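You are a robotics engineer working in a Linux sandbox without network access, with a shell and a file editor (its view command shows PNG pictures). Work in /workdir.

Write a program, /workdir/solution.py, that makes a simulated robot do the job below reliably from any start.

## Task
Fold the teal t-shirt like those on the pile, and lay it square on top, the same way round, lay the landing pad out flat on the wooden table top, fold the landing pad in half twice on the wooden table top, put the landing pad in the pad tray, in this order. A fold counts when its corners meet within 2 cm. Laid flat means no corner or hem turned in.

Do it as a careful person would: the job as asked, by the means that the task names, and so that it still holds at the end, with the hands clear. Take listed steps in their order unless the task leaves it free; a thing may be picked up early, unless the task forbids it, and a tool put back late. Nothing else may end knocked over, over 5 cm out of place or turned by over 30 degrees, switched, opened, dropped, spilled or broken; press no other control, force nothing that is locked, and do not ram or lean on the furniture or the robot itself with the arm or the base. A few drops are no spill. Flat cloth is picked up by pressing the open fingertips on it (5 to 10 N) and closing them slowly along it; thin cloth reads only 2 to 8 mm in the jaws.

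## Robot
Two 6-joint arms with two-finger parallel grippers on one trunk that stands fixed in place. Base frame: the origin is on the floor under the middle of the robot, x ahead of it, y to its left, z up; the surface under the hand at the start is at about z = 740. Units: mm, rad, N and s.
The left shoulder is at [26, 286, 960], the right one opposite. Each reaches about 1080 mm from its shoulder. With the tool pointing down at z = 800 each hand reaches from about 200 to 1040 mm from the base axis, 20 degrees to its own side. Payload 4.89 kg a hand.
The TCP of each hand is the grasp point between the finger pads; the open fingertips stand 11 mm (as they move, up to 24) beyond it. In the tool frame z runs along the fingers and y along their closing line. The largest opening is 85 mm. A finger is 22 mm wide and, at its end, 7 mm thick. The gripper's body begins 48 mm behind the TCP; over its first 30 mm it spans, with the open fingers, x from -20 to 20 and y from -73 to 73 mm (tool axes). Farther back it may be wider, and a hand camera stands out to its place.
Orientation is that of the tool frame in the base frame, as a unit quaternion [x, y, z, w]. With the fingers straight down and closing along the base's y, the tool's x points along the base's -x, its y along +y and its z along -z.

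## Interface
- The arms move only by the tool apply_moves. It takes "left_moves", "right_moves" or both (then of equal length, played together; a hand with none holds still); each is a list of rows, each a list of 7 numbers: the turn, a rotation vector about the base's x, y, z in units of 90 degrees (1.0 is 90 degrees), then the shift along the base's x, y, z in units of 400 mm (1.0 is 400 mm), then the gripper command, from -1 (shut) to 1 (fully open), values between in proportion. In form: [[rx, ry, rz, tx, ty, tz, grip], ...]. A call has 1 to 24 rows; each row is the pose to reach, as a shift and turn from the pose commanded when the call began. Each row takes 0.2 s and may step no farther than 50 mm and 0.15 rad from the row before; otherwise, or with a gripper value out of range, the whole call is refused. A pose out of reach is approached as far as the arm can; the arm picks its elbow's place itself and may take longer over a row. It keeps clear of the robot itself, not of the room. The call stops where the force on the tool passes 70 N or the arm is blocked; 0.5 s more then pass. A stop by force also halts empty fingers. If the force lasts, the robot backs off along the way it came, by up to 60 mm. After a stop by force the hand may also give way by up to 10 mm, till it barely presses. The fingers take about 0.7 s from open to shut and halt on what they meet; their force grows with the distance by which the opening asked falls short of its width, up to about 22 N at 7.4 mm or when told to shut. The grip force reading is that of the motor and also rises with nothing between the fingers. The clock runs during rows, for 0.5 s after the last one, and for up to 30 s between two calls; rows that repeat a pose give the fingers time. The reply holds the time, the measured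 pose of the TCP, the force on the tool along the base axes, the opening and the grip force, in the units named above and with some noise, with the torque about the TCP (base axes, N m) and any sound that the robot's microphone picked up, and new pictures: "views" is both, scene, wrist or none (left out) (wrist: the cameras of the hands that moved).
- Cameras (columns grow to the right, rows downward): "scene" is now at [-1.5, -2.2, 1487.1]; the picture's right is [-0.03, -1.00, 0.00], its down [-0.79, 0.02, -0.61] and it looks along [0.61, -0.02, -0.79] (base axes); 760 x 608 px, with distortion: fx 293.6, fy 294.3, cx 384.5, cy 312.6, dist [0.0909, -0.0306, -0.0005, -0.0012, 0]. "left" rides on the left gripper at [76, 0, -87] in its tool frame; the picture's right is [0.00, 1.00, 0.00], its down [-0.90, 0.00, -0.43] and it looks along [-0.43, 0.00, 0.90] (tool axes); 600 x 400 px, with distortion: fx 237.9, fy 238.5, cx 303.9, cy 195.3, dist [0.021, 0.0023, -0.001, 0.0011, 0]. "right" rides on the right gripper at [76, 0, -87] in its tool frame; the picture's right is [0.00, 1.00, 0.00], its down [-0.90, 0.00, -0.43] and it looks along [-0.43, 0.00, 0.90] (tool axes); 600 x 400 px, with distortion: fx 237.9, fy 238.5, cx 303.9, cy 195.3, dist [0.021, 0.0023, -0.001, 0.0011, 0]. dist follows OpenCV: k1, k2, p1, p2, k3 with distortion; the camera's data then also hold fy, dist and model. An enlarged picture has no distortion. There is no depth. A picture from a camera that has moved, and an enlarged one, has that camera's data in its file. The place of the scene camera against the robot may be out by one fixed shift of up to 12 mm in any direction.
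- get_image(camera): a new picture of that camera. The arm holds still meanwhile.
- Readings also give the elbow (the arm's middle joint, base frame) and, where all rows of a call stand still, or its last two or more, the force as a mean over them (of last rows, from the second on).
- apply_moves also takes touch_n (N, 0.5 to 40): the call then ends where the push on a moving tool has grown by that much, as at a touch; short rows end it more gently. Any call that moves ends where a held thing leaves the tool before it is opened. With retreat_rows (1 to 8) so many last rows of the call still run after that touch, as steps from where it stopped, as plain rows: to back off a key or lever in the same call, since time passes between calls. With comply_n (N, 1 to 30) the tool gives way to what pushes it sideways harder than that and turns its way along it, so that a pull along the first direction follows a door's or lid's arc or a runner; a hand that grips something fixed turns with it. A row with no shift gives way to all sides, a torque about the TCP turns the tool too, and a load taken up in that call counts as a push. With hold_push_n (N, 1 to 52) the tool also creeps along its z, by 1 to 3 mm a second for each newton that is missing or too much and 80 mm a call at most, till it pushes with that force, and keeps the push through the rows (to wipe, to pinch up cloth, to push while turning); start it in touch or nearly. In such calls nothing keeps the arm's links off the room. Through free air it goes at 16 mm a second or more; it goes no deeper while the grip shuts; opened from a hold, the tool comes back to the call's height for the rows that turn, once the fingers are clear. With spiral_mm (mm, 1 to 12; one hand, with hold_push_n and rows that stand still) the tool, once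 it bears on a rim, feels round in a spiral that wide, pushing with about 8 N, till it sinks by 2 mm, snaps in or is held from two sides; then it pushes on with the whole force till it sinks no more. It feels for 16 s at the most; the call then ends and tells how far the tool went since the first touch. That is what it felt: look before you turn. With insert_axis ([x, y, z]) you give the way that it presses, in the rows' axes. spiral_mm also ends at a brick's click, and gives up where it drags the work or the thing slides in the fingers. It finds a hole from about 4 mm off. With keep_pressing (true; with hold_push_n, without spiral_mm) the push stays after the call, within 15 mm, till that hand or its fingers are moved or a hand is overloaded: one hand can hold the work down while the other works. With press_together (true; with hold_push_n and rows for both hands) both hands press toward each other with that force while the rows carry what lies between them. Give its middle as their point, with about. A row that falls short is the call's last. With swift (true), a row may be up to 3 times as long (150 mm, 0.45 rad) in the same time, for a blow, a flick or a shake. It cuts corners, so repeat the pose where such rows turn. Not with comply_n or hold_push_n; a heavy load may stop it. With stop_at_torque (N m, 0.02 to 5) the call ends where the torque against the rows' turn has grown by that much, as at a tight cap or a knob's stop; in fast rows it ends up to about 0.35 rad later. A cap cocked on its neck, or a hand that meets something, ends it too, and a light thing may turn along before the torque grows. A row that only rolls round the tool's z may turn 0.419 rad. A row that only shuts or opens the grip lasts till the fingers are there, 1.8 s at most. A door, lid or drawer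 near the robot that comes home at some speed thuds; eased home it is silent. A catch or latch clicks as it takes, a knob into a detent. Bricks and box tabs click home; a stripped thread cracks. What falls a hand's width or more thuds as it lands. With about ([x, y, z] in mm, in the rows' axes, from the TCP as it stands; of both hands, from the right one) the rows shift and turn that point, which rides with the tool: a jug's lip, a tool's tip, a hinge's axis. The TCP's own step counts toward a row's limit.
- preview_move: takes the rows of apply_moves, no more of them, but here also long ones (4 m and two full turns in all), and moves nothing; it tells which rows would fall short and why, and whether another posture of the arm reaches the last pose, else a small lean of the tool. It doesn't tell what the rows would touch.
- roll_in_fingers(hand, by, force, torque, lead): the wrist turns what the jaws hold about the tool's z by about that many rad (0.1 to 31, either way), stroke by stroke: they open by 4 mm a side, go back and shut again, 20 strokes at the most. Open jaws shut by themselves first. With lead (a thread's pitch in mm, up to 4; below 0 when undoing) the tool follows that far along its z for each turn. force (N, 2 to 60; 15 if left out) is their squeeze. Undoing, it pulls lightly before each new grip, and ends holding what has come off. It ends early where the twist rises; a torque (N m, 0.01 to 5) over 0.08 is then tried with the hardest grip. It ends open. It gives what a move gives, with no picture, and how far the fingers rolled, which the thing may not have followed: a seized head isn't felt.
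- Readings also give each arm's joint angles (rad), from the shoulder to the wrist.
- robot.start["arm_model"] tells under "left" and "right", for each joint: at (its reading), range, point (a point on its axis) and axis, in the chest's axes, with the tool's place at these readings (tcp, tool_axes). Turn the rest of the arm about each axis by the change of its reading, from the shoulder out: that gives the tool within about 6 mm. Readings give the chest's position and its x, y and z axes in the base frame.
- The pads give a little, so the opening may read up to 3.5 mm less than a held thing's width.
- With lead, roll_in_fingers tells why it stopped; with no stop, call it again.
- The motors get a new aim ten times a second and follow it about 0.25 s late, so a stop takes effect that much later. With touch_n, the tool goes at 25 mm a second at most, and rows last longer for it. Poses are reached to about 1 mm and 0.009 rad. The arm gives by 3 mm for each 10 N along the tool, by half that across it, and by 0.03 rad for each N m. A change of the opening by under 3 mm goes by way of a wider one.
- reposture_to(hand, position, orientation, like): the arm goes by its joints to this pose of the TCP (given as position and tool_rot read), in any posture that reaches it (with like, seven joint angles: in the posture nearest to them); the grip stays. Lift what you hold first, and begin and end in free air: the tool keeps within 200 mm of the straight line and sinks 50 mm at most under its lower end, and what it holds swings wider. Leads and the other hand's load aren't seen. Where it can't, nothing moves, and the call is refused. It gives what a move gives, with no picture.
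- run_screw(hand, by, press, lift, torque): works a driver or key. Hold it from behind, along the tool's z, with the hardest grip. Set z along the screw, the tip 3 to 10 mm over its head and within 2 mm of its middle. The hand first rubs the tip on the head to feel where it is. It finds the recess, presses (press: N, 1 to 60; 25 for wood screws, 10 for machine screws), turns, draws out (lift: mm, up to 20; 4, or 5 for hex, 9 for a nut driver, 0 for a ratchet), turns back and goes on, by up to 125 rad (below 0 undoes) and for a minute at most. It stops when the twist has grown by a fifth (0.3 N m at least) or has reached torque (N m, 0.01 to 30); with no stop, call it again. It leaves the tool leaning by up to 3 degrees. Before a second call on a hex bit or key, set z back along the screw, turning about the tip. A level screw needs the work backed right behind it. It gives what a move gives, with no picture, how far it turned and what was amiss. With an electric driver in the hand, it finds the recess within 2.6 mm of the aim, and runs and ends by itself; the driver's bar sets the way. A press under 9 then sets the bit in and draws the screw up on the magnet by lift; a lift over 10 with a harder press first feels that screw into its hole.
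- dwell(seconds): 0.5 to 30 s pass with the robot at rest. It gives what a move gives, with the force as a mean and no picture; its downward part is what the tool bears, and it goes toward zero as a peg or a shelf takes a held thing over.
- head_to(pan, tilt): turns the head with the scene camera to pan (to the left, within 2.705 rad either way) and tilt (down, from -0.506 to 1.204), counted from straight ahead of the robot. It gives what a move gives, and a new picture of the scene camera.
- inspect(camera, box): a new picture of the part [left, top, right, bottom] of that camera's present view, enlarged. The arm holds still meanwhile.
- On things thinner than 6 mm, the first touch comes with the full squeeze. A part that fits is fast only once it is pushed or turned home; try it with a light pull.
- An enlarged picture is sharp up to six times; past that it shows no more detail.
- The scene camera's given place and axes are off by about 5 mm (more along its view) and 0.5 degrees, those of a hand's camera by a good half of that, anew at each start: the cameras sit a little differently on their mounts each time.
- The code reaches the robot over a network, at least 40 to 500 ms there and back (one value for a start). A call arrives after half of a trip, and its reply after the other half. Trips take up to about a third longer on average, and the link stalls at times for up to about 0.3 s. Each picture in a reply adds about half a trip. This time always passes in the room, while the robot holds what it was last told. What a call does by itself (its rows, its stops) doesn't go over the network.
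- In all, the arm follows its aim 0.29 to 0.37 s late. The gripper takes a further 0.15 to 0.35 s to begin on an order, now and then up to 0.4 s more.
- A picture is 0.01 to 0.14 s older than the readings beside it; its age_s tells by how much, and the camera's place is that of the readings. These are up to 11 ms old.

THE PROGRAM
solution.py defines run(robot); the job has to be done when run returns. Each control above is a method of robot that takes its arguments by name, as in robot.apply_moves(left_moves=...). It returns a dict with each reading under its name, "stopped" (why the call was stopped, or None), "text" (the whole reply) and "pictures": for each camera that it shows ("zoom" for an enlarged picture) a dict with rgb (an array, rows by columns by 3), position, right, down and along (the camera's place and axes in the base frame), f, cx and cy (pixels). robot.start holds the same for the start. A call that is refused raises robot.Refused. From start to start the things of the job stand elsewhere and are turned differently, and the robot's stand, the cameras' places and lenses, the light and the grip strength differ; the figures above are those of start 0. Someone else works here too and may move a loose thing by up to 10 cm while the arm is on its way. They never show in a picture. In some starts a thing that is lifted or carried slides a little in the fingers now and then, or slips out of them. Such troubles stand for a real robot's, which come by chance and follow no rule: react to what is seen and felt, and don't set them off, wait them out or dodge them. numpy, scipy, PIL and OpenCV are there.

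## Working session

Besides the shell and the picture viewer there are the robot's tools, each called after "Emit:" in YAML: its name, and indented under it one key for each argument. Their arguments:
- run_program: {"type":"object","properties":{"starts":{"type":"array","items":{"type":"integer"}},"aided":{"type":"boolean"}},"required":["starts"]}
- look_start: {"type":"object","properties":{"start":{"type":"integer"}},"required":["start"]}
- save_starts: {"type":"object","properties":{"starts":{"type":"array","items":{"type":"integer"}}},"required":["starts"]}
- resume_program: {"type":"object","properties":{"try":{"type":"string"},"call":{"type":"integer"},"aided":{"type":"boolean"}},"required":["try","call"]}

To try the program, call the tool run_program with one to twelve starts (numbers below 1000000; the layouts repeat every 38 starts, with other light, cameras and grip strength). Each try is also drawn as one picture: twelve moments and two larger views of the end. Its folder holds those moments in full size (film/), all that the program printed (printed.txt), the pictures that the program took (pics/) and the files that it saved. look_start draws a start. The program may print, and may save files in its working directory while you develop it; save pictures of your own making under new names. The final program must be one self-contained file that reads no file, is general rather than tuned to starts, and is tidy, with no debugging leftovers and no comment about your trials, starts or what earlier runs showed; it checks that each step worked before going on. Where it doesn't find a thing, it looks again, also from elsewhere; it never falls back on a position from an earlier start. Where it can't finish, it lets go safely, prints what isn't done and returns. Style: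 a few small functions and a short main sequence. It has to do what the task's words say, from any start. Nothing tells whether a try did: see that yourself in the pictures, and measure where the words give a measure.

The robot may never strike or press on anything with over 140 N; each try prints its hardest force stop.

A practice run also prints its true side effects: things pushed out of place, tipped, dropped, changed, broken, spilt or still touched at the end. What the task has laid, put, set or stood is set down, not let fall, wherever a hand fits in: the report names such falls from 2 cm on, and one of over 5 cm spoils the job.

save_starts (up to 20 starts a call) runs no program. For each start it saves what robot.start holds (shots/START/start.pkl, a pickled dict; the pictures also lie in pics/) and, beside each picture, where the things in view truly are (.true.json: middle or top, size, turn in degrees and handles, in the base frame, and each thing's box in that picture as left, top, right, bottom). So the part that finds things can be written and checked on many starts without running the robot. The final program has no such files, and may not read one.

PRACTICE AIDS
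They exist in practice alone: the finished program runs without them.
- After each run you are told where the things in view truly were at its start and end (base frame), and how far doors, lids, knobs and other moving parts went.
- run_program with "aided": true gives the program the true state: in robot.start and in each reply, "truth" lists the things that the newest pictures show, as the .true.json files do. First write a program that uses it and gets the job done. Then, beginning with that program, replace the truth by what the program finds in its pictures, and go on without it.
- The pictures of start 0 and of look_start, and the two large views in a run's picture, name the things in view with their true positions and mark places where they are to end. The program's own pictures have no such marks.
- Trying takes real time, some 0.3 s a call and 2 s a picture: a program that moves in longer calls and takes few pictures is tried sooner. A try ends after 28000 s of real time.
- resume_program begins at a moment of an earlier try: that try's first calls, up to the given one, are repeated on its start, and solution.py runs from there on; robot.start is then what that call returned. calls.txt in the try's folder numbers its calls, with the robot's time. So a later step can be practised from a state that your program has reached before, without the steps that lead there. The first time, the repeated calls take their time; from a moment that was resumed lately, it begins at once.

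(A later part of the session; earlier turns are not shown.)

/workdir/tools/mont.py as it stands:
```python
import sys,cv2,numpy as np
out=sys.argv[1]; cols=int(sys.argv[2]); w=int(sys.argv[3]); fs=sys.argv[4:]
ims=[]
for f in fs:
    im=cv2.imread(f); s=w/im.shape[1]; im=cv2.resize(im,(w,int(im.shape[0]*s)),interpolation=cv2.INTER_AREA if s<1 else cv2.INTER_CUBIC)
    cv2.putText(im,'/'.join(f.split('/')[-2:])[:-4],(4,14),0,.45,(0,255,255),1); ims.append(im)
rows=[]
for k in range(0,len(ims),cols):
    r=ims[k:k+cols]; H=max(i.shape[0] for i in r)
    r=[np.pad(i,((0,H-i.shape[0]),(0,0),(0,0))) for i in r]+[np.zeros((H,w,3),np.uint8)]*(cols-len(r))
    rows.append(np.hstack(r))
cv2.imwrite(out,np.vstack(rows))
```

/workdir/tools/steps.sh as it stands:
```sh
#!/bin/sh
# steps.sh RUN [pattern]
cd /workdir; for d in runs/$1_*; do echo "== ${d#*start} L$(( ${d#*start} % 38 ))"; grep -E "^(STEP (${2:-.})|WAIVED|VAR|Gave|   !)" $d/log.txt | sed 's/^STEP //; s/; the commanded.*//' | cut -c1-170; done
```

Emit:
run_program:
  starts: [0,1,2,3,7,9,14,22,27,31,32,37]
  aided: true

```text
start 0: the program ran to its end; ended at 67 s after 42 calls; force stops 0; side effects: none; picture: runs/013_start0/film.png
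truly, at the start (base frame, mm): teal t-shirt middle [606.0, -300.0, 742.0], its own corners (two of the hem, then the upper outer ends) [[375.0, -133.0, 742.0], [375.0, -467.0, 742.0], [721.0, -552.0, 743.0], [721.0, -48.0, 743.0]], the middle of its top edge [809.0, -300.0, 742.0], 100% lying open; landing pad middle [520.0, 118.0, 741.0], its own corners [[302.0, 285.0, 731.0], [355.0, -93.0, 741.0], [729.0, -45.0, 744.0], [675.0, 334.0, 741.0]], 100% lying open; wooden table top top [705.0, -300.0, 740.0], turned -90.0 degrees; pad tray top [910.0, 336.0, 744.0], turned -171.0 degrees; folded teal t-shirt middle [545.0, -705.0, 771.0], turned -89.0 degrees; folded teal t-shirt middle [555.0, -701.0, 750.0], turned -91.0 degrees
truly, at the end (base frame, mm): teal t-shirt middle [609.0, -260.0, 747.0], its own corners (two of the hem, then the upper outer ends) [[379.0, -181.0, 743.0], [378.0, -354.0, 745.0], [721.0, -456.0, 743.0], [717.0, -208.0, 741.0]], the middle of its top edge [806.0, -207.0, 742.0], 59% lying open; landing pad middle [520.0, 118.0, 741.0], its own corners [[302.0, 285.0, 731.0], [355.0, -93.0, 741.0], [730.0, -44.0, 741.0], [675.0, 334.0, 741.0]], 100% lying open; wooden table top top [705.0, -300.0, 740.0], turned -90.0 degrees; pad tray top [910.0, 336.0, 744.0], turned -171.0 degrees

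start 1: the program ran to its end; ended at 147 s after 76 calls; force stops 0; side effects: none; picture: runs/013_start1/film.png
truly, at the start (base frame, mm): teal t-shirt middle [456.0, -250.0, 742.0], its own corners (two of the hem, then the upper outer ends) [[225.0, -83.0, 742.0], [225.0, -416.0, 742.0], [571.0, -502.0, 743.0], [571.0, 2.0, 743.0]], the middle of its top edge [659.0, -250.0, 742.0], 100% lying open; landing pad middle [353.0, 119.0, 755.0], its own corners [[246.0, 233.0, 754.0], [243.0, 23.0, 741.0], [459.0, 27.0, 741.0], [457.0, 218.0, 741.0]], 35% lying open; wooden table top top [555.0, -250.0, 740.0], turned -90.0 degrees; pad tray top [665.0, 365.0, 744.0], turned -89.0 degrees; pad tray middle [665.0, 365.0, 757.0], turned -89.0 degrees
truly, at the end (base frame, mm): teal t-shirt middle [573.0, -415.0, 753.0], its own corners (two of the hem, then the upper outer ends) [[678.0, -451.0, 742.0], [703.0, -445.0, 761.0], [687.0, -366.0, 750.0], [672.0, -328.0, 741.0]], the middle of its top edge [454.0, -267.0, 753.0], 36% lying open; landing pad middle [353.0, 119.0, 755.0], its own corners [[246.0, 233.0, 754.0], [243.0, 23.0, 741.0], [459.0, 27.0, 741.0], [457.0, 218.0, 741.0]], 35% lying open; wooden table top top [555.0, -250.0, 740.0], turned -90.0 degrees; pad tray top [665.0, 365.0, 744.0], turned -89.0 degrees; folded teal t-shirt middle [405.0, -651.0, 750.0], turned -91.0 degrees; folded teal t-shirt middle [395.0, -655.0, 771.0], turned -89.0 degrees

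start 2: the program ran to its end; ended at 102 s after 73 calls; force stops 0; side effects: none; picture: runs/013_start2/film.png
truly, at the start (base frame, mm): teal t-shirt middle [506.0, -150.0, 742.0], its own corners (two of the hem, then the upper outer ends) [[275.0, 17.0, 742.0], [275.0, -317.0, 742.0], [621.0, -402.0, 743.0], [621.0, 102.0, 743.0]], the middle of its top edge [709.0, -150.0, 742.0], 100% lying open; landing pad middle [399.0, 246.0, 740.0], its own corners [[210.0, 445.0, 731.0], [207.0, 63.0, 728.0], [581.0, 54.0, 747.0], [586.0, 435.0, 741.0]], 100% lying open; wooden table top top [605.0, -150.0, 740.0], turned -90.0 degrees; pad tray top [803.0, 288.0, 744.0], turned -163.0 degrees; pad tray middle [803.0, 288.0, 757.0], turned -163.0 degrees
truly, at the end (base frame, mm): teal t-shirt middle [514.0, -120.0, 753.0], its own corners (two of the hem, then the upper outer ends) [[619.0, -63.0, 745.0], [593.0, -180.0, 745.0], [577.0, -102.0, 749.0], [562.0, -159.0, 754.0]], the middle of its top edge [625.0, -132.0, 742.0], 30% lying open; landing pad middle [399.0, 246.0, 740.0], its own corners [[210.0, 445.0, 731.0], [207.0, 63.0, 728.0], [582.0, 53.0, 741.0], [586.0, 435.0, 741.0]], 100% lying open; wooden table top top [605.0, -150.0, 740.0], turned -90.0 degrees; pad tray top [803.0, 288.0, 744.0], turned -163.0 degrees; folded teal t-shirt middle [455.0, -551.0, 750.0], turned -91.0 degrees; folded teal t-shirt middle [445.0, -555.0, 771.0], turned -89.0 degrees

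start 3: the program ran to its end; ended at 272 s after 128 calls; force stops 0; side effects: none; picture: runs/013_start3/film.png
truly, at the start (base frame, mm): teal t-shirt middle [606.0, -150.0, 742.0], its own corners (two of the hem, then the upper outer ends) [[375.0, 17.0, 742.0], [375.0, -316.0, 742.0], [721.0, -402.0, 743.0], [721.0, 102.0, 743.0]], the middle of its top edge [809.0, -150.0, 742.0], 100% lying open; landing pad middle [483.0, 261.0, 739.0], its own corners [[313.0, 435.0, 686.0], [313.0, 56.0, 731.0], [686.0, 92.0, 748.0], [644.0, 471.0, 741.0]], 100% lying open; wooden table top top [705.0, -150.0, 740.0], turned -90.0 degrees; pad tray top [868.0, 253.0, 744.0], turned 1.0 degrees; pad tray middle [868.0, 253.0, 757.0], turned 1.0 degrees
truly, at the end (base frame, mm): teal t-shirt middle [548.0, -572.0, 794.0], its own corners (two of the hem, then the upper outer ends) [[627.0, -512.0, 788.0], [631.0, -627.0, 787.0], [600.0, -557.0, 787.0], [632.0, -563.0, 786.0]], the middle of its top edge [661.0, -579.0, 782.0], 31% lying open; landing pad middle [563.0, -92.0, 743.0], its own corners [[387.0, 15.0, 741.0], [378.0, -262.0, 741.0], [752.0, -256.0, 741.0], [682.0, -85.0, 741.0]], 81% lying open; wooden table top top [705.0, -150.0, 740.0], turned -90.0 degrees; pad tray top [868.0, 253.0, 744.0], turned 1.0 degrees; folded teal t-shirt middle [545.0, -555.0, 771.0], turned -89.0 degrees; folded teal t-shirt middle [555.0, -551.0, 750.0], turned -91.0 degrees

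start 7: the program ran to its end; ended at 268 s after 146 calls; force stops 0; side effects: none; picture: runs/013_start7/film.png
truly, at the start (base frame, mm): teal t-shirt middle [556.0, -200.0, 742.0], its own corners (two of the hem, then the upper outer ends) [[325.0, -33.0, 742.0], [325.0, -366.0, 742.0], [671.0, -452.0, 743.0], [671.0, 52.0, 743.0]], the middle of its top edge [759.0, -200.0, 742.0], 100% lying open; landing pad middle [432.0, 218.0, 739.0], its own corners [[259.0, 431.0, 727.0], [267.0, 52.0, 686.0], [598.0, 13.0, 749.0], [631.0, 393.0, 741.0]], 99% lying open; wooden table top top [655.0, -200.0, 740.0], turned -90.0 degrees; pad tray top [787.0, 396.0, 744.0], turned 6.0 degrees; pad tray middle [787.0, 396.0, 757.0], turned 6.0 degrees
truly, at the end (base frame, mm): teal t-shirt middle [497.0, -624.0, 794.0], its own corners (two of the hem, then the upper outer ends) [[586.0, -572.0, 788.0], [575.0, -668.0, 794.0], [555.0, -628.0, 787.0], [577.0, -621.0, 788.0]], the middle of its top edge [609.0, -639.0, 783.0], 30% lying open; landing pad middle [553.0, -12.0, 744.0], its own corners [[375.0, 128.0, 741.0], [354.0, -173.0, 741.0], [704.0, -171.0, 741.0], [697.0, 110.0, 741.0]], 86% lying open; wooden table top top [655.0, -200.0, 740.0], turned -90.0 degrees; pad tray top [787.0, 396.0, 744.0], turned 6.0 degrees; folded teal t-shirt middle [495.0, -605.0, 771.0], turned -89.0 degrees; folded teal t-shirt middle [505.0, -601.0, 750.0], turned -91.0 degrees; pad tray middle [787.0, 396.0, 757.0], turned 6.0 degrees

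start 9: the program ran to its end; ended at 213 s after 114 calls; force stops 0; side effects: landing pad is still touched; picture: runs/013_start9/film.png
truly, at the start (base frame, mm): teal t-shirt middle [556.0, -200.0, 742.0], its own corners (two of the hem, then the upper outer ends) [[325.0, -33.0, 742.0], [325.0, -367.0, 742.0], [671.0, -452.0, 743.0], [671.0, 52.0, 743.0]], the middle of its top edge [759.0, -200.0, 742.0], 100% lying open; landing pad middle [457.0, 218.0, 740.0], its own corners [[319.0, 458.0, 741.0], [259.0, 90.0, 690.0], [587.0, -12.0, 747.0], [684.0, 356.0, 741.0]], 100% lying open; wooden table top top [655.0, -200.0, 740.0], turned -90.0 degrees; pad tray top [830.0, 377.0, 744.0], turned 174.0 degrees; pad tray middle [830.0, 377.0, 757.0], turned 174.0 degrees
truly, at the end (base frame, mm): teal t-shirt middle [487.0, -626.0, 796.0], its own corners (two of the hem, then the upper outer ends) [[577.0, -515.0, 792.0], [574.0, -693.0, 784.0], [530.0, -651.0, 786.0], [547.0, -643.0, 790.0]], the middle of its top edge [592.0, -638.0, 783.0], 31% lying open; landing pad middle [585.0, -15.0, 743.0], its own corners [[398.0, 174.0, 741.0], [410.0, -209.0, 741.0], [777.0, -136.0, 741.0], [742.0, 76.0, 741.0]], 88% lying open; wooden table top top [655.0, -200.0, 740.0], turned -90.0 degrees; pad tray top [830.0, 377.0, 744.0], turned 174.0 degrees; pad tray middle [830.0, 377.0, 757.0], turned 174.0 degrees

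start 14: the program ran to its end; ended at 224 s after 128 calls; force stops 0; side effects: landing pad is still touched; picture: runs/013_start14/film.png
truly, at the start (base frame, mm): teal t-shirt middle [556.0, -100.0, 742.0], its own corners (two of the hem, then the upper outer ends) [[325.0, 67.0, 742.0], [325.0, -266.0, 742.0], [671.0, -352.0, 743.0], [671.0, 152.0, 743.0]], the middle of its top edge [759.0, -100.0, 742.0], 100% lying open; landing pad middle [453.0, 269.0, 755.0], its own corners [[346.0, 383.0, 754.0], [343.0, 173.0, 741.0], [559.0, 177.0, 741.0], [557.0, 368.0, 741.0]], 35% lying open; wooden table top top [655.0, -100.0, 740.0], turned -90.0 degrees; pad tray top [738.0, 490.0, 744.0], turned -5.0 degrees; pad tray middle [738.0, 490.0, 757.0], turned -5.0 degrees; folded teal t-shirt middle [495.0, -505.0, 771.0], turned -89.0 degrees
truly, at the end (base frame, mm): teal t-shirt middle [495.0, -524.0, 791.0], its own corners (two of the hem, then the upper outer ends) [[582.0, -449.0, 787.0], [581.0, -608.0, 742.0], [545.0, -540.0, 786.0], [573.0, -519.0, 789.0]], the middle of its top edge [602.0, -519.0, 783.0], 31% lying open; landing pad middle [578.0, -73.0, 747.0], its own corners [[408.0, -177.0, 744.0], [688.0, -121.0, 741.0], [723.0, 83.0, 741.0], [367.0, 15.0, 741.0]], 67% lying open; wooden table top top [655.0, -100.0, 740.0], turned -90.0 degrees; pad tray top [738.0, 490.0, 744.0], turned -5.0 degrees; folded teal t-shirt middle [505.0, -501.0, 750.0], turned -91.0 degrees; folded teal t-shirt middle [495.0, -511.0, 771.0], turned -88.0 degrees

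start 22: the program ran to its end; ended at 197 s after 112 calls; force stops 0; side effects: none; picture: runs/013_start22/film.png
truly, at the start (base frame, mm): teal t-shirt middle [656.0, -250.0, 742.0], its own corners (two of the hem, then the upper outer ends) [[425.0, -83.0, 742.0], [425.0, -416.0, 742.0], [771.0, -502.0, 743.0], [771.0, 3.0, 743.0]], the middle of its top edge [859.0, -250.0, 742.0], 100% lying open; landing pad middle [545.0, 165.0, 739.0], its own corners [[396.0, 399.0, 741.0], [366.0, 26.0, 683.0], [683.0, -58.0, 753.0], [764.0, 313.0, 741.0]], 100% lying open; wooden table top top [755.0, -250.0, 740.0], turned -90.0 degrees; pad tray top [905.0, 350.0, 744.0], turned 34.0 degrees; pad tray middle [905.0, 350.0, 757.0], turned 34.0 degrees; folded teal t-shirt middle [595.0, -654.0, 771.0], turned -89.0 degrees
truly, at the end (base frame, mm): teal t-shirt middle [592.0, -677.0, 793.0], its own corners (two of the hem, then the upper outer ends) [[670.0, -581.0, 786.0], [679.0, -738.0, 790.0], [643.0, -699.0, 786.0], [655.0, -675.0, 788.0]], the middle of its top edge [704.0, -682.0, 783.0], 32% lying open; landing pad middle [637.0, -19.0, 744.0], its own corners [[436.0, 163.0, 741.0], [480.0, -217.0, 741.0], [819.0, -105.0, 741.0], [807.0, 110.0, 741.0]], 87% lying open; wooden table top top [755.0, -250.0, 740.0], turned -90.0 degrees; pad tray top [905.0, 350.0, 744.0], turned 34.0 degrees; pad tray middle [905.0, 350.0, 757.0], turned 34.0 degrees

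start 27: the program ran to its end; ended at 282 s after 139 calls; force stops 0; side effects: none; picture: runs/013_start27/film.png
truly, at the start (base frame, mm): teal t-shirt middle [556.0, -150.0, 742.0], its own corners (two of the hem, then the upper outer ends) [[325.0, 17.0, 742.0], [325.0, -316.0, 742.0], [671.0, -402.0, 743.0], [671.0, 102.0, 743.0]], the middle of its top edge [759.0, -150.0, 742.0], 100% lying open; landing pad middle [453.0, 219.0, 755.0], its own corners [[346.0, 333.0, 754.0], [343.0, 123.0, 741.0], [559.0, 127.0, 741.0], [557.0, 318.0, 741.0]], 35% lying open; wooden table top top [655.0, -150.0, 740.0], turned -90.0 degrees; pad tray top [645.0, 509.0, 744.0], turned 3.0 degrees; pad tray middle [645.0, 509.0, 757.0], turned 3.0 degrees
truly, at the end (base frame, mm): teal t-shirt middle [495.0, -575.0, 794.0], its own corners (two of the hem, then the upper outer ends) [[589.0, -491.0, 784.0], [577.0, -662.0, 791.0], [545.0, -586.0, 787.0], [569.0, -580.0, 787.0]], the middle of its top edge [605.0, -586.0, 783.0], 31% lying open; landing pad middle [588.0, -23.0, 749.0], its own corners [[414.0, -188.0, 743.0], [752.0, -144.0, 741.0], [750.0, 126.0, 741.0], [436.0, 131.0, 741.0]], 74% lying open; wooden table top top [655.0, -150.0, 740.0], turned -90.0 degrees; pad tray top [645.0, 509.0, 744.0], turned 3.0 degrees; folded teal t-shirt middle [495.0, -557.0, 771.0], turned -89.0 degrees; pad tray middle [645.0, 509.0, 757.0], turned 3.0 degrees; folded teal t-shirt middle [505.0, -551.0, 750.0], turned -91.0 degrees

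start 31: the program ran to its end; ended at 159 s after 89 calls; force stops 3, the hardest at 95 N; side effects: pad tray tipped; pad tray was pushed out of place; pad tray is still touched; landing pad is still touched; picture: runs/013_start31/film.png
truly, at the start (base frame, mm): teal t-shirt middle [556.0, -200.0, 742.0], its own corners (two of the hem, then the upper outer ends) [[325.0, -33.0, 742.0], [325.0, -366.0, 742.0], [671.0, -452.0, 743.0], [671.0, 52.0, 743.0]], the middle of its top edge [759.0, -200.0, 742.0], 100% lying open; landing pad middle [427.0, 232.0, 737.0], its own corners [[300.0, 479.0, 741.0], [268.0, 117.0, 649.0], [541.0, -6.0, 741.0], [658.0, 357.0, 748.0]], 97% lying open; wooden table top top [655.0, -200.0, 740.0], turned -90.0 degrees; pad tray top [832.0, 359.0, 744.0], turned 137.0 degrees; pad tray middle [832.0, 359.0, 757.0], turned 137.0 degrees
truly, at the end (base frame, mm): teal t-shirt middle [493.0, -629.0, 795.0], its own corners (two of the hem, then the upper outer ends) [[586.0, -556.0, 786.0], [587.0, -680.0, 788.0], [537.0, -622.0, 786.0], [549.0, -667.0, 799.0]], the middle of its top edge [603.0, -611.0, 783.0], 28% lying open; landing pad middle [340.0, -6.0, 940.0], its own corners [[262.0, 199.0, 814.0], [302.0, -140.0, 741.0], [390.0, -176.0, 1026.0], [374.0, 81.0, 1096.0]], 20% lying open; wooden table top top [655.0, -200.0, 740.0], turned -90.0 degrees; pad tray top [380.0, 103.0, 921.0], turned 150.0 degrees; pad tray middle [390.0, 112.0, 925.0], turned 150.0 degrees

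start 32: the program ran to its end; ended at 224 s after 130 calls; force stops 0; side effects: none; picture: runs/013_start32/film.png
truly, at the start (base frame, mm): teal t-shirt middle [656.0, -150.0, 742.0], its own corners (two of the hem, then the upper outer ends) [[425.0, 17.0, 742.0], [425.0, -316.0, 742.0], [771.0, -402.0, 743.0], [771.0, 102.0, 743.0]], the middle of its top edge [859.0, -150.0, 742.0], 100% lying open; landing pad middle [553.0, 219.0, 755.0], its own corners [[446.0, 333.0, 754.0], [443.0, 123.0, 741.0], [659.0, 127.0, 741.0], [657.0, 318.0, 741.0]], 35% lying open; wooden table top top [755.0, -150.0, 740.0], turned -90.0 degrees; pad tray top [838.0, 427.0, 744.0], turned 2.0 degrees; pad tray middle [838.0, 427.0, 757.0], turned 2.0 degrees
truly, at the end (base frame, mm): teal t-shirt middle [592.0, -570.0, 791.0], its own corners (two of the hem, then the upper outer ends) [[676.0, -498.0, 783.0], [661.0, -648.0, 758.0], [658.0, -584.0, 789.0], [683.0, -540.0, 783.0]], the middle of its top edge [703.0, -577.0, 783.0], 33% lying open; landing pad middle [646.0, -61.0, 748.0], its own corners [[457.0, -177.0, 747.0], [755.0, -135.0, 741.0], [831.0, 66.0, 741.0], [461.0, 88.0, 741.0]], 66% lying open; wooden table top top [755.0, -150.0, 740.0], turned -90.0 degrees; pad tray top [838.0, 427.0, 744.0], turned 2.0 degrees; pad tray middle [838.0, 427.0, 757.0], turned 2.0 degrees

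start 37: the program ran to its end; ended at 41 s after 28 calls; force stops 0; side effects: none; picture: runs/013_start37/film.png
truly, at the start (base frame, mm): teal t-shirt middle [656.0, -300.0, 742.0], its own corners (two of the hem, then the upper outer ends) [[425.0, -133.0, 742.0], [425.0, -466.0, 742.0], [771.0, -552.0, 743.0], [771.0, -48.0, 743.0]], the middle of its top edge [859.0, -300.0, 742.0], 100% lying open; landing pad middle [568.0, 107.0, 741.0], its own corners [[369.0, 299.0, 741.0], [380.0, -83.0, 741.0], [758.0, -78.0, 749.0], [747.0, 303.0, 741.0]], 100% lying open; wooden table top top [755.0, -300.0, 740.0], turned -90.0 degrees; pad tray top [934.0, 226.0, 744.0], turned -175.0 degrees; folded teal t-shirt middle [595.0, -705.0, 771.0], turned -89.0 degrees; folded teal t-shirt middle [605.0, -701.0, 750.0], turned -91.0 degrees
truly, at the end (base frame, mm): teal t-shirt middle [656.0, -300.0, 742.0], its own corners (two of the hem, then the upper outer ends) [[425.0, -133.0, 742.0], [425.0, -466.0, 742.0], [771.0, -552.0, 743.0], [771.0, -48.0, 743.0]], the middle of its top edge [859.0, -300.0, 742.0], 100% lying open; landing pad middle [568.0, 107.0, 741.0], its own corners [[369.0, 299.0, 741.0], [380.0, -83.0, 741.0], [758.0, -78.0, 749.0], [747.0, 303.0, 741.0]], 100% lying open; wooden table top top [755.0, -300.0, 740.0], turned -90.0 degrees; pad tray top [934.0, 226.0, 744.0], turned -175.0 degrees
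```

```bash
cd /workdir; tools/steps.sh 013 | cut -c1-150; python3 tools/mont.py my/a.png 6 320 runs/013_start{0,1,2,3,7,9,14,22,27,31,32}/*fold_sides.png runs/013_start{2,3,7,9,14,22,27,31,32}/*across.png  runs/013_start{3,7,9,14,22,27,31,32}/*stack.png
```

```text
== 0 L0
survey t=21 [543,-702] 0.02 size [203,175]  pile [2,-3] ok
   ! call 33 left hand out of reach, approached as far as the arm can: row 3 (row 3: the arm would meet the other arm; short by 26.0 mm and 0.017 rad)
fold_sides t=48 [591,-301] 0.00 size [434,458] corners [[-209,96],[-211,-54],[129,-163],[138,94]] neck [226,54] top 163 open 0.55 FAIL an arm was held
   ! call 38 left hand out of reach, approached as far as the arm can: row 3 (row 3: the arm would meet the other arm; short by 25.0 mm and 0.0 rad)
fold_sides t=58 [591,-301] 0.00 size [434,458] corners [[-205,126],[-213,-53],[130,-156],[127,92]] neck [215,94] top 33 open 0.59 FAIL an arm was held
Gave up, as an arm was held up. Not done: fold the t-shirt, lay it on the pile, lay out and fold the landing pad, put it in the tray.
== 1 L1
survey t=24 [393,-652] 0.03 size [204,174]  pile [2,-3] ok
fold_sides t=68 [487,-287] -0.68 size [422,189] corners [[-210,51],[-205,-33],[123,38],[114,-60]] neck [214,5] top 24 open 0.53 ok
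   ! call 54 left hand out of reach, approached as far as the arm can: row 15 (row 15: the arm would meet the other arm; short by 4.0 mm and 0.0 rad)
   ! call 56 left hand out of reach, approached as far as the arm can: row 1 (row 1: the arm would meet the other arm; short by 14.0 mm and 0.0 rad)
fold_across t=102 [487,-287] -0.68 size [422,189] corners [[110,107],[224,1],[172,-8],[156,19]] neck [181,61] top 49 open 0.30 FAIL an arm was held up
   ! call 74 left hand out of reach, approached as far as the arm can: row 15 (row 15: the arm would meet the other arm; short by 6.0 mm and 0.017 rad
   ! call 76 left hand out of reach, approached as far as the arm can: row 1 (row 1: the arm would meet the other arm; short by 11.0 mm and 0.0 rad)
fold_across t=147 [561,-375] -1.39 size [238,229] corners [[95,102],[94,127],[13,125],[-27,117]] neck [-125,-87] top 52 open 0.36 FAIL an arm was held
Gave up, as an arm was held up. Not done: fold the t-shirt, lay it on the pile, lay out and fold the landing pad, put it in the tray.
== 14 L14
survey t=18 [496,-506] 0.02 size [205,176]  pile [-1,1] ok
fold_sides t=58 [581,-136] -0.70 size [428,187] corners [[-206,31],[-211,-31],[118,58],[130,-59]] neck [217,7] top 19 open 0.54 ok
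WAIVED the shirt is not folded across
fold_across t=91 [536,-102] 0.07 size [215,237] corners [[95,66],[87,-120],[54,-14],[77,-3]] neck [112,9] top 34 open 0.33 ok
stack t=120 [499,-522] 0.10 size [210,217] corners [[90,65],[73,-93],[44,-22],[74,-4]] neck [103,-7] top 77 open 0.31 pile [-2,12] ok
lay_flat t=169 [617,-36] 0.03 size [358,317] sides [303,313,277,316] top 40 open 0.75 FAIL the pad does not lie flat
lay_flat t=203 [574,-49] 0.24 size [370,279] sides [260,267,202,365] top 50 open 0.69 FAIL the pad does not lie flat
   ! call 123 stopped in row 7 (left hand): the held thing left the tool
lay_flat t=215 [574,-49] 0.24 size [370,279] sides [185,282,207,362] top 37 open 0.66 FAIL a pinch missed the pad
Gave up, as a pinch missed the pad. Not done: lay out and fold the landing pad, put it in the tray.
== 2 L2
survey t=16 [442,-552] 0.02 size [202,175]  pile [2,-3] ok
fold_sides t=54 [531,-211] -0.68 size [448,178] corners [[-208,33],[-205,-13],[135,62],[120,-68]] neck [220,0] top 21 open 0.53 ok
fold_across t=86 [507,-117] -0.14 size [227,199] corners [[103,69],[94,-50],[67,25],[60,-34]] neck [119,2] top 35 open 0.30 ok
stack t=92 [443,-553] 0.02 size [203,175] corners [[186,486],[158,370],[143,448],[127,391]] neck [190,417] top 35 open 0.30 pile [2,-2] FAIL something
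stack t=102 [442,-552] 0.02 size [203,175] corners [[187,485],[159,369],[144,447],[128,391]] neck [192,416] top 35 open 0.30 pile [3,-3] FAIL somethin
Gave up, as something has been moved. Not done: lay it on the pile, lay out and fold the landing pad, put it in the tray.
== 22 L22
survey t=18 [592,-655] 0.03 size [206,177]  pile [3,1] ok
fold_sides t=58 [679,-282] -0.69 size [428,189] corners [[-208,35],[-208,-36],[132,50],[126,-63]] neck [220,10] top 20 open 0.56 ok
WAIVED the shirt is not folded across
fold_across t=95 [604,-310] 0.05 size [224,226] corners [[87,82],[79,-68],[53,-30],[63,-10]] neck [115,-8] top 38 open 0.32 ok
WAIVED the shirt is not square on the pile
stack t=124 [593,-670] 0.04 size [213,224] corners [[80,86],[83,-71],[49,-31],[61,-7]] neck [110,-16] top 79 open 0.32 pile [2,16] ok
lay_flat t=161 [634,-27] -0.02 size [400,372] sides [375,383,371,283] top 38 open 0.96 FAIL the pad does not lie flat
lay_flat t=172 [634,-27] -0.02 size [400,372] sides [375,383,351,235] top 38 open 0.91 FAIL a pinch missed the pad
lay_flat t=188 [634,-27] -0.02 size [400,372] sides [375,383,352,200] top 38 open 0.86 FAIL a pinch missed the pad
Gave up, as a pinch missed the pad. Not done: lay out and fold the landing pad, put it in the tray.
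== 27 L27
survey t=24 [497,-555] 0.03 size [201,172]  pile [-2,0] ok
fold_sides t=66 [581,-188] -0.70 size [420,185] corners [[-207,23],[-213,-32],[115,58],[130,-63]] neck [214,5] top 20 open 0.54 ok
WAIVED the shirt is not folded across
fold_across t=105 [572,-180] 0.07 size [221,225] corners [[95,75],[76,-91],[50,-14],[73,-9]] neck [111,-8] top 37 open 0.32 ok
stack t=140 [501,-571] 0.04 size [207,214] corners [[91,77],[73,-93],[44,-16],[68,-11]] neck [104,-18] top 82 open 0.31 pile [-5,15] ok
lay_flat t=195 [600,-32] 0.02 size [350,298] sides [284,315,316,345] top 36 open 0.70 FAIL the pad does not lie flat
lay_flat t=222 [600,-32] 0.02 size [350,298] sides [290,323,274,337] top 81 open 0.71 FAIL the pad slipped out
lay_flat t=281 [584,-20] 0.07 size [365,315] sides [320,341,270,314] top 38 open 0.74 FAIL the pad does not lie flat
Gave up, as the pad does not lie flat. Not done: lay out and fold the landing pad, put it in the tray.
== 3 L3
survey t=24 [546,-557] 0.03 size [203,174]  pile [-1,2] ok
fold_sides t=65 [633,-185] -0.71 size [430,184] corners [[-204,31],[-211,-33],[115,61],[130,-60]] neck [220,3] top 21 open 0.54 ok
WAIVED the shirt is not folded across
fold_across t=109 [583,-211] 0.07 size [219,227] corners [[85,47],[86,-67],[58,14],[87,-3]] neck [116,-6] top 36 open 0.32 ok
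stack t=144 [552,-571] 0.06 size [210,214] corners [[79,54],[76,-61],[49,11],[81,3]] neck [109,-15] top 86 open 0.31 pile [-5,17] ok
lay_flat t=188 [552,-571] 0.06 size [210,214] sides [375,383,374,323] top 37 open 0.98 FAIL an arm was held up
lay_flat t=230 [555,-117] 0.07 size [385,372] sides [319,374,330,300] top 26 open 0.96 FAIL the pad does not lie flat
lay_flat t=270 [564,-104] -0.06 size [379,327] sides [311,277,374,185] top 31 open 0.81 FAIL the pad does not lie flat
Gave up, as the pad does not lie flat. Not done: lay out and fold the landing pad, put it in the tray.
== 31 L31
survey t=22 [493,-606] 0.03 size [204,175]  pile [2,1] ok
fold_sides t=61 [574,-233] -0.68 size [426,181] corners [[-210,36],[-208,-34],[127,58],[130,-63]] neck [217,10] top 25 open 0.53 ok
fold_across t=98 [587,-260] 0.09 size [215,210] corners [[98,61],[91,-62],[50,1],[53,-42]] neck [114,13] top 36 open 0.30 ok
stack t=131 [496,-624] 0.05 size [210,201] corners [[93,63],[88,-60],[41,0],[51,-46]] neck [107,8] top 84 open 0.28 pile [0,19] ok
   ! call 87 stopped in row 6 (left hand): the force on the tool passed its limit at 79 N (the readings are from after the stop)
lay_flat t=156 [496,-624] 0.05 size [210,201] sides [129,374,8,270] top 387 open 0.16 FAIL an arm was held up
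   ! call 88 stopped in row 3 (left hand): the force on the tool passed its limit at 95 N (the readings are from after the stop)
   ! call 89 stopped in row 3 (left hand): the force on the tool passed its limit at 76 N (the readings are from after the stop)
Gave up, as an arm was held up. Not done: lay out and fold the landing pad, put it in the tray.
== 32 L32
survey t=18 [591,-551] 0.04 size [206,174]  pile [4,-4] ok
fold_sides t=57 [683,-186] -0.71 size [431,182] corners [[-205,28],[-210,-28],[122,62],[130,-62]] neck [218,5] top 19 open 0.53 ok
WAIVED the shirt is not folded across
fold_across t=92 [569,-185] 0.05 size [220,245] corners [[90,62],[87,-110],[69,-7],[94,22]] neck [114,-3] top 40 open 0.33 ok
WAIVED the shirt is not square on the pile
stack t=120 [594,-565] 0.09 size [209,235] corners [[87,60],[59,-88],[62,-24],[91,17]] neck [107,-21] top 78 open 0.33 pile [2,10] ok
lay_flat t=167 [671,-30] 0.04 size [347,286] sides [274,312,272,343] top 41 open 0.66 FAIL the pad does not lie flat
lay_flat t=204 [645,-35] 0.03 size [367,283] sides [264,296,244,364] top 55 open 0.68 FAIL the pad does not lie flat
lay_flat t=215 [645,-35] 0.03 size [367,283] sides [265,301,195,356] top 53 open 0.64 FAIL a pinch missed the pad
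Gave up, as a pinch missed the pad. Not done: lay out and fold the landing pad, put it in the tray.
== 37 L37
survey t=22 [595,-703] 0.03 size [199,173]  pile [-1,-2] ok
   ! call 24 stopped in row 21 (left hand): the arm was blocked (arm near the other arm)
fold_sides t=30 [640,-305] -0.01 size [434,445] corners [[-217,170],[-214,-163],[133,-246],[129,258]] neck [219,7] top 8 open 1.00 FAIL an arm was hel
   ! call 28 stopped in row 21 (left hand): the arm was blocked (arm near the other arm)
fold_sides t=41 [640,-305] -0.01 size [434,445] corners [[-217,170],[-214,-163],[133,-246],[129,258]] neck [219,7] top 8 open 1.00 FAIL an arm was hel
Gave up, as an arm was held up. Not done: fold the t-shirt, lay it on the pile, lay out and fold the landing pad, put it in the tray.
== 7 L7
survey t=19 [495,-606] 0.02 size [205,176]  pile [0,1] ok
fold_sides t=62 [582,-235] -0.70 size [429,178] corners [[-208,28],[-210,-27],[123,62],[133,-64]] neck [219,2] top 21 open 0.53 ok
WAIVED the shirt is not folded across
fold_across t=102 [596,-265] 0.04 size [214,222] corners [[95,44],[79,-51],[68,-8],[85,-2]] neck [112,-11] top 34 open 0.31 ok
stack t=109 [494,-605] 0.02 size [205,176] corners [[203,383],[189,288],[177,332],[194,337]] neck [221,329] top 34 open 0.31 pile [1,0] FAIL something
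stack t=142 [499,-622] 0.03 size [211,213] corners [[88,48],[74,-48],[55,-7],[78,-1]] neck [109,-20] top 80 open 0.30 pile [-4,18] ok
lay_flat t=180 [573,-27] -0.01 size [388,371] sides [374,383,370,303] top 29 open 0.96 FAIL the pad does not lie flat
lay_flat t=222 [554,-21] -0.04 size [387,349] sides [284,354,374,274] top 38 open 0.91 FAIL the pad does not lie flat
lay_flat t=267 [552,-26] -0.07 size [379,331] sides [323,302,350,281] top 33 open 0.86 FAIL the pad does not lie flat
Gave up, as the pad does not lie flat. Not done: lay out and fold the landing pad, put it in the tray.
== 9 L9
survey t=22 [491,-607] 0.03 size [212,179]  pile [4,2] ok
fold_sides t=61 [582,-236] -0.69 size [424,185] corners [[-211,38],[-209,-31],[129,45],[124,-64]] neck [216,5] top 23 open 0.55 ok
WAIVED the shirt is not folded across
fold_across t=103 [593,-261] 0.14 size [223,236] corners [[96,92],[92,-74],[43,-24],[57,-20]] neck [107,-11] top 41 open 0.32 ok
WAIVED the shirt is not square on the pile
stack t=134 [493,-624] 0.09 size [204,236] corners [[93,102],[75,-75],[35,-30],[53,-23]] neck [98,-22] top 88 open 0.31 pile [4,18] ok
lay_flat t=173 [572,-31] -0.03 size [395,372] sides [375,383,370,315] top 38 open 0.98 FAIL the pad does not lie flat
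lay_flat t=184 [572,-31] -0.03 size [395,372] sides [374,383,366,277] top 26 open 0.94 FAIL a pinch missed the pad
   ! call 102 stopped in row 3 (right hand): the held thing left the tool
   ! call 109 stopped in row 7 (right hand): the held thing left the tool
lay_flat t=204 [572,-31] -0.03 size [395,372] sides [352,382,374,213] top 30 open 0.87 FAIL a pinch missed the pad
Gave up, as a pinch missed the pad. Not done: lay out and fold the landing pad, put it in the tray.
```

View /workdir/my/a.png

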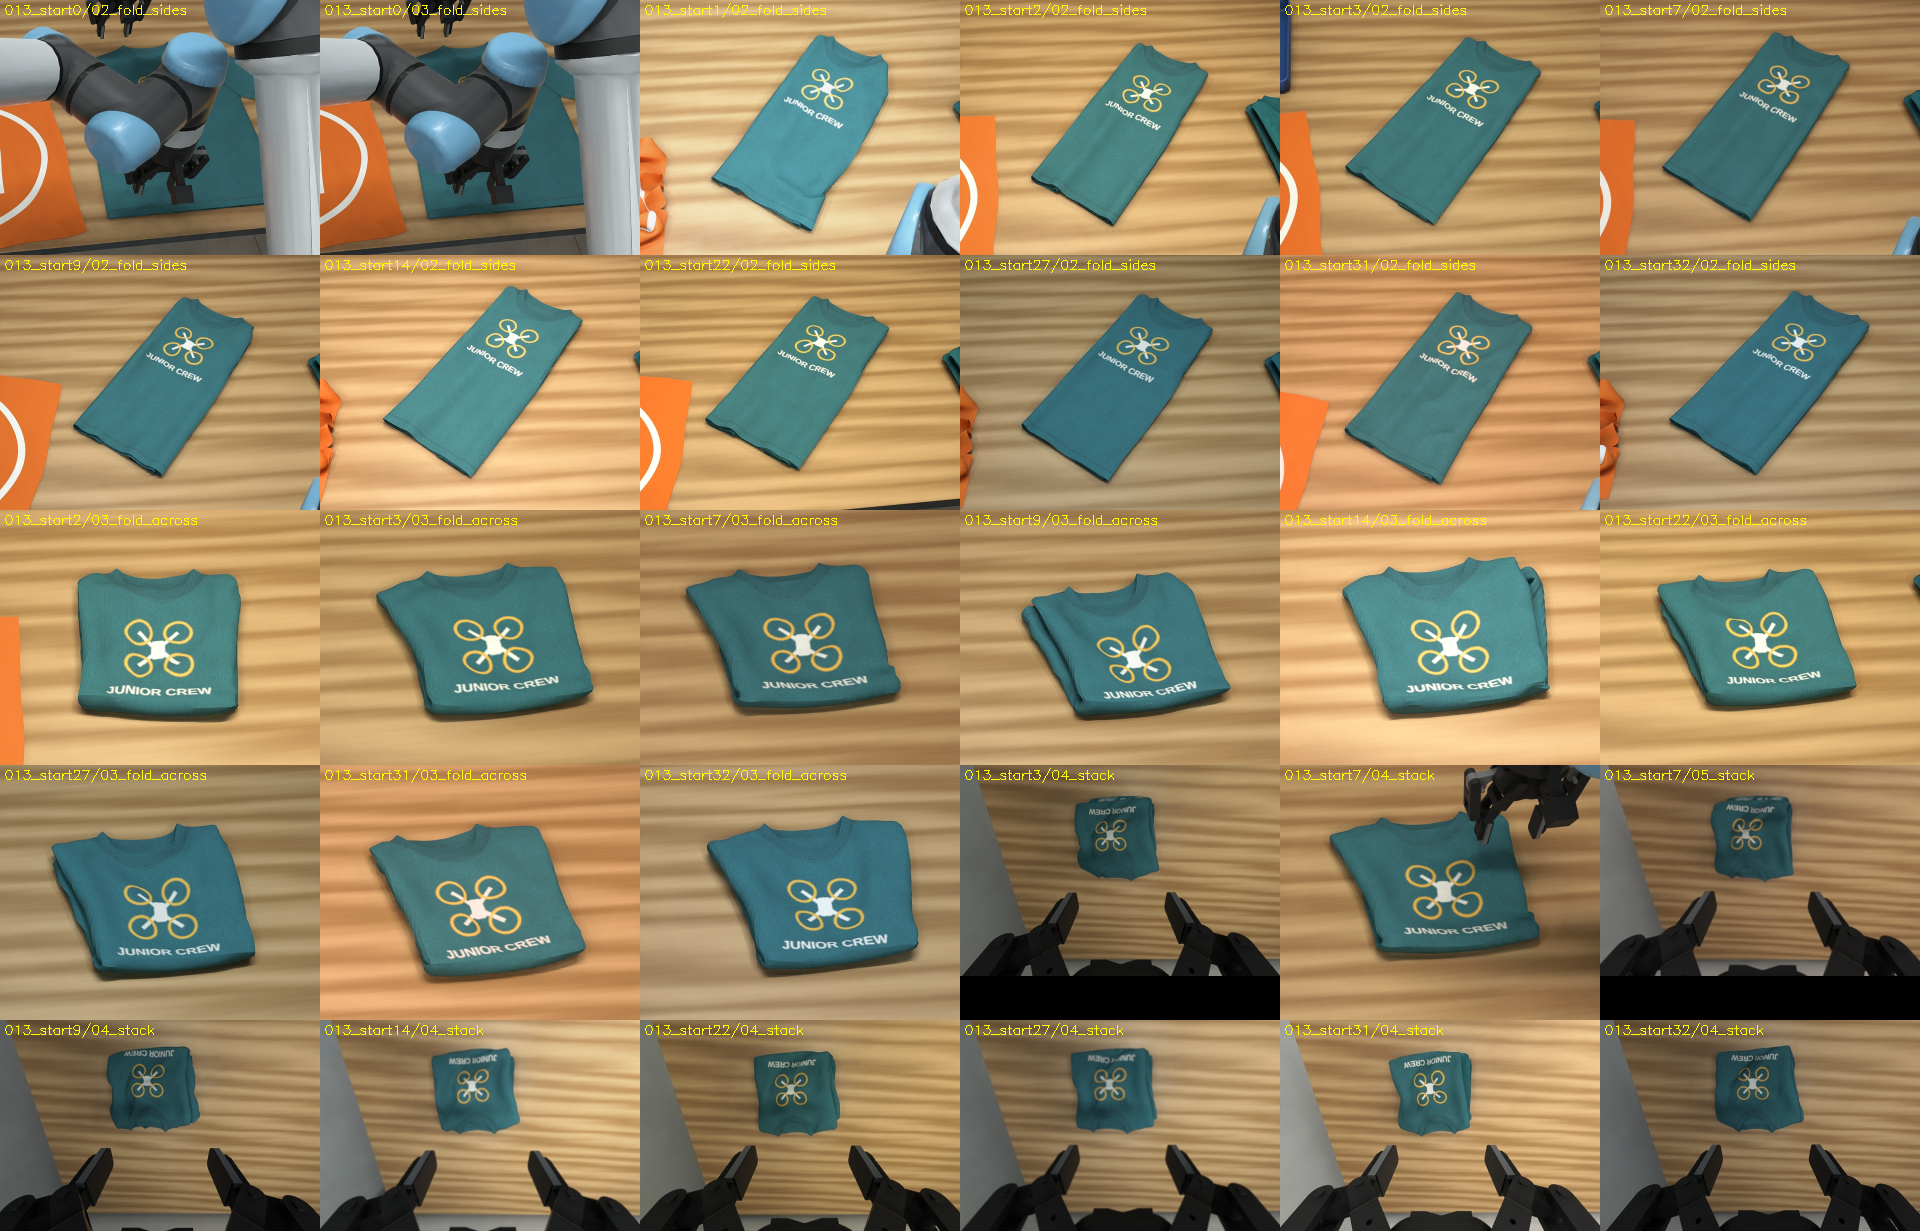

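```bash
cd /workdir && python3 tools/mont.py my/a.png 5 384 runs/013_start{22,9}/05*lay_flat.png runs/013_start7/0[678]*lay_flat.png runs/013_start{14,32}/0[56]*lay_flat.png runs/013_start27/05*lay_flat.png  runs/013_start31/*lay_flat.png runs/013_start27/07*lay_flat.png  runs/013_start3/0[67]*lay_flat.png $(ls runs/013_start27/pics/*zoom.png | awk -F'[/_]' -v n=$(grep -m1 "BEGIN lay_flat" runs/013_start27/log.txt | cut -d# -f2) '$5+0>n+1' | head -1); grep -A16 -m1 "BEGIN lay_flat" runs/013_start22/log.txt | grep -v teal | cut -c1-130; grep -B4 -m1 "STEP lay_flat" runs/013_start3/log.txt | cut -c1-130; grep -B1 -A1 -m1 "! call" runs/013_start{0,1,37}/log.txt | cut -c1-230
```

```text
BEGIN lay_flat #75
       #76 t=127 w=784 l [560,580,1065] F[-1,1,0] o0.1 g25 r [560,-680,1064] F[0,1,0] o0.0 g23
       #79 t=132 w=790 l [744,280,830] F[0,0,0] o47.8 g0 r [674,-21,832] F[0,0,0] o48.4 g0
       #81 t=134 w=793 l [744,281,763] F[0,0,1] o47.8 g0 r [677,-20,763] F[-2,1,3] o48.4 g0
   hold #82 t=137 w=802 l [740,260,766] F[0,-3,10] o3.3 g8 r [681,-1,766] F[-1,-2,10] o3.0 g8
    TRUE land [[[403,398,741],[367,26,685],[695,-20,741],[755,275,741]],None,759,0.94]
       #83 t=139 w=805 l [739,260,766] F[0,-2,8] o2.6 g9 r [681,-1,766] F[0,-1,7] o3.0 g8
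       #84 t=140 w=810 l [740,262,821] F[0,0,-1] o2.6 g8 r [679,-1,821] F[0,1,1] o3.0 g8
    TRUE land [[[414,398,741],[355,24,705],[695,-10,780],[753,263,778]],None,815,0.92]
       #85 t=142 w=813 l [740,265,823] F[-2,-7,0] o3.3 g8 r [678,-4,824] F[1,7,-1] o2.9 g9
    TRUE land [[[415,397,741],[355,24,706],[694,-12,783],[754,265,779]],None,818,0.92]
       #86 t=147 w=824 l [411,106,1174] F[1,-5,0] o2.7 g8 r [409,-168,1174] F[0,5,0] o2.8 g8
    TRUE land [[[350,163,832],[357,-206,832],[427,-174,1133],[424,111,1131]],None,1167,0.26]
       #87 t=153 w=836 l [753,107,809] F[1,-3,1] o2.7 g8 r [754,-165,810] F[0,4,0] o2.8 g9
    TRUE land [[[411,175,741],[411,-208,741],[771,-172,769],[766,111,766]],None,804,0.93]
       #88 t=154 w=839 l [795,105,785] F[0,-2,0] o2.7 g8 r [794,-166,786] F[1,1,-1] o2.8 g8
    TRUE land [[[438,169,741],[444,-214,741],[812,-173,745],[808,110,742]],None,779,0.94]
       #90 t=182 w=874 l [735,18,784] F[0,0,0] o61.0 g0 r [730,-255,785] F[0,1,0] o59.8 g0
    TRUE land [[[388,90,741],[377,-293,741],[751,-297,741],[757,26,741]],None,777,0.98]
       #91 t=184 w=874 l [736,18,823] F[0,0,1] o61.0 g0 r [731,-256,823] F[1,0,0] o59.8 g0
       #92 t=188 w=877 l [555,581,1070] F[0,-1,0] o0.2 g18 r [562,-680,1066] F[1,0,1] o0.0 g18
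STEP lay_flat t=188 [552,-571] 0.06 size [210,214] sides [375,383,374,323] top 37 open 0.98 FAIL an arm was held up
runs/013_start0/log.txt-    TRUE teal [[[371,-208,754],[375,-423,743],[721,-510,742],[714,-107,741]],[809,-258,749],818,0.78]
runs/013_start0/log.txt:   ! call 33 left hand out of reach, approached as far as the arm can: row 3 (row 3: the arm would meet the other arm; short by 26.0 mm and 0.017 rad)
runs/013_start0/log.txt-       #33 t=48 w=202 l [387,-207,887] F[4,-1,0] o3.6 g21 r [798,-225,910] F[-3,0,0] o4.7 g3
--
runs/013_start1/log.txt-    TRUE teal [[[664,-274,776],[673,-411,786],[690,-379,828],[683,-362,827]],[695,-350,779],1000,0.11]
runs/013_start1/log.txt:   ! call 54 left hand out of reach, approached as far as the arm can: row 15 (row 15: the arm would meet the other arm; short by 4.0 mm and 0.0 rad)
runs/013_start1/log.txt-       #54 t=100 w=603 l [446,-306,789] F[0,-4,0] o4.7 g35 r [470,-475,784] F[0,3,-1] o4.9 g24
--
runs/013_start37/log.txt-       #21 t=24 w=48 l [560,580,1064] F[0,0,1] o0.0 g35 r [559,-678,1064] F[0,0,0] o0.0 g34
runs/013_start37/log.txt:   ! call 24 stopped in row 21 (left hand): the arm was blocked (arm near the other arm); the commanded pose is now the measured one
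runs/013_start37/log.txt-       #24 t=30 w=55 l [448,-148,914] F[1,0,-1] o48.5 g0 r [815,-253,911] F[1,0,0] o48.4 g0
```

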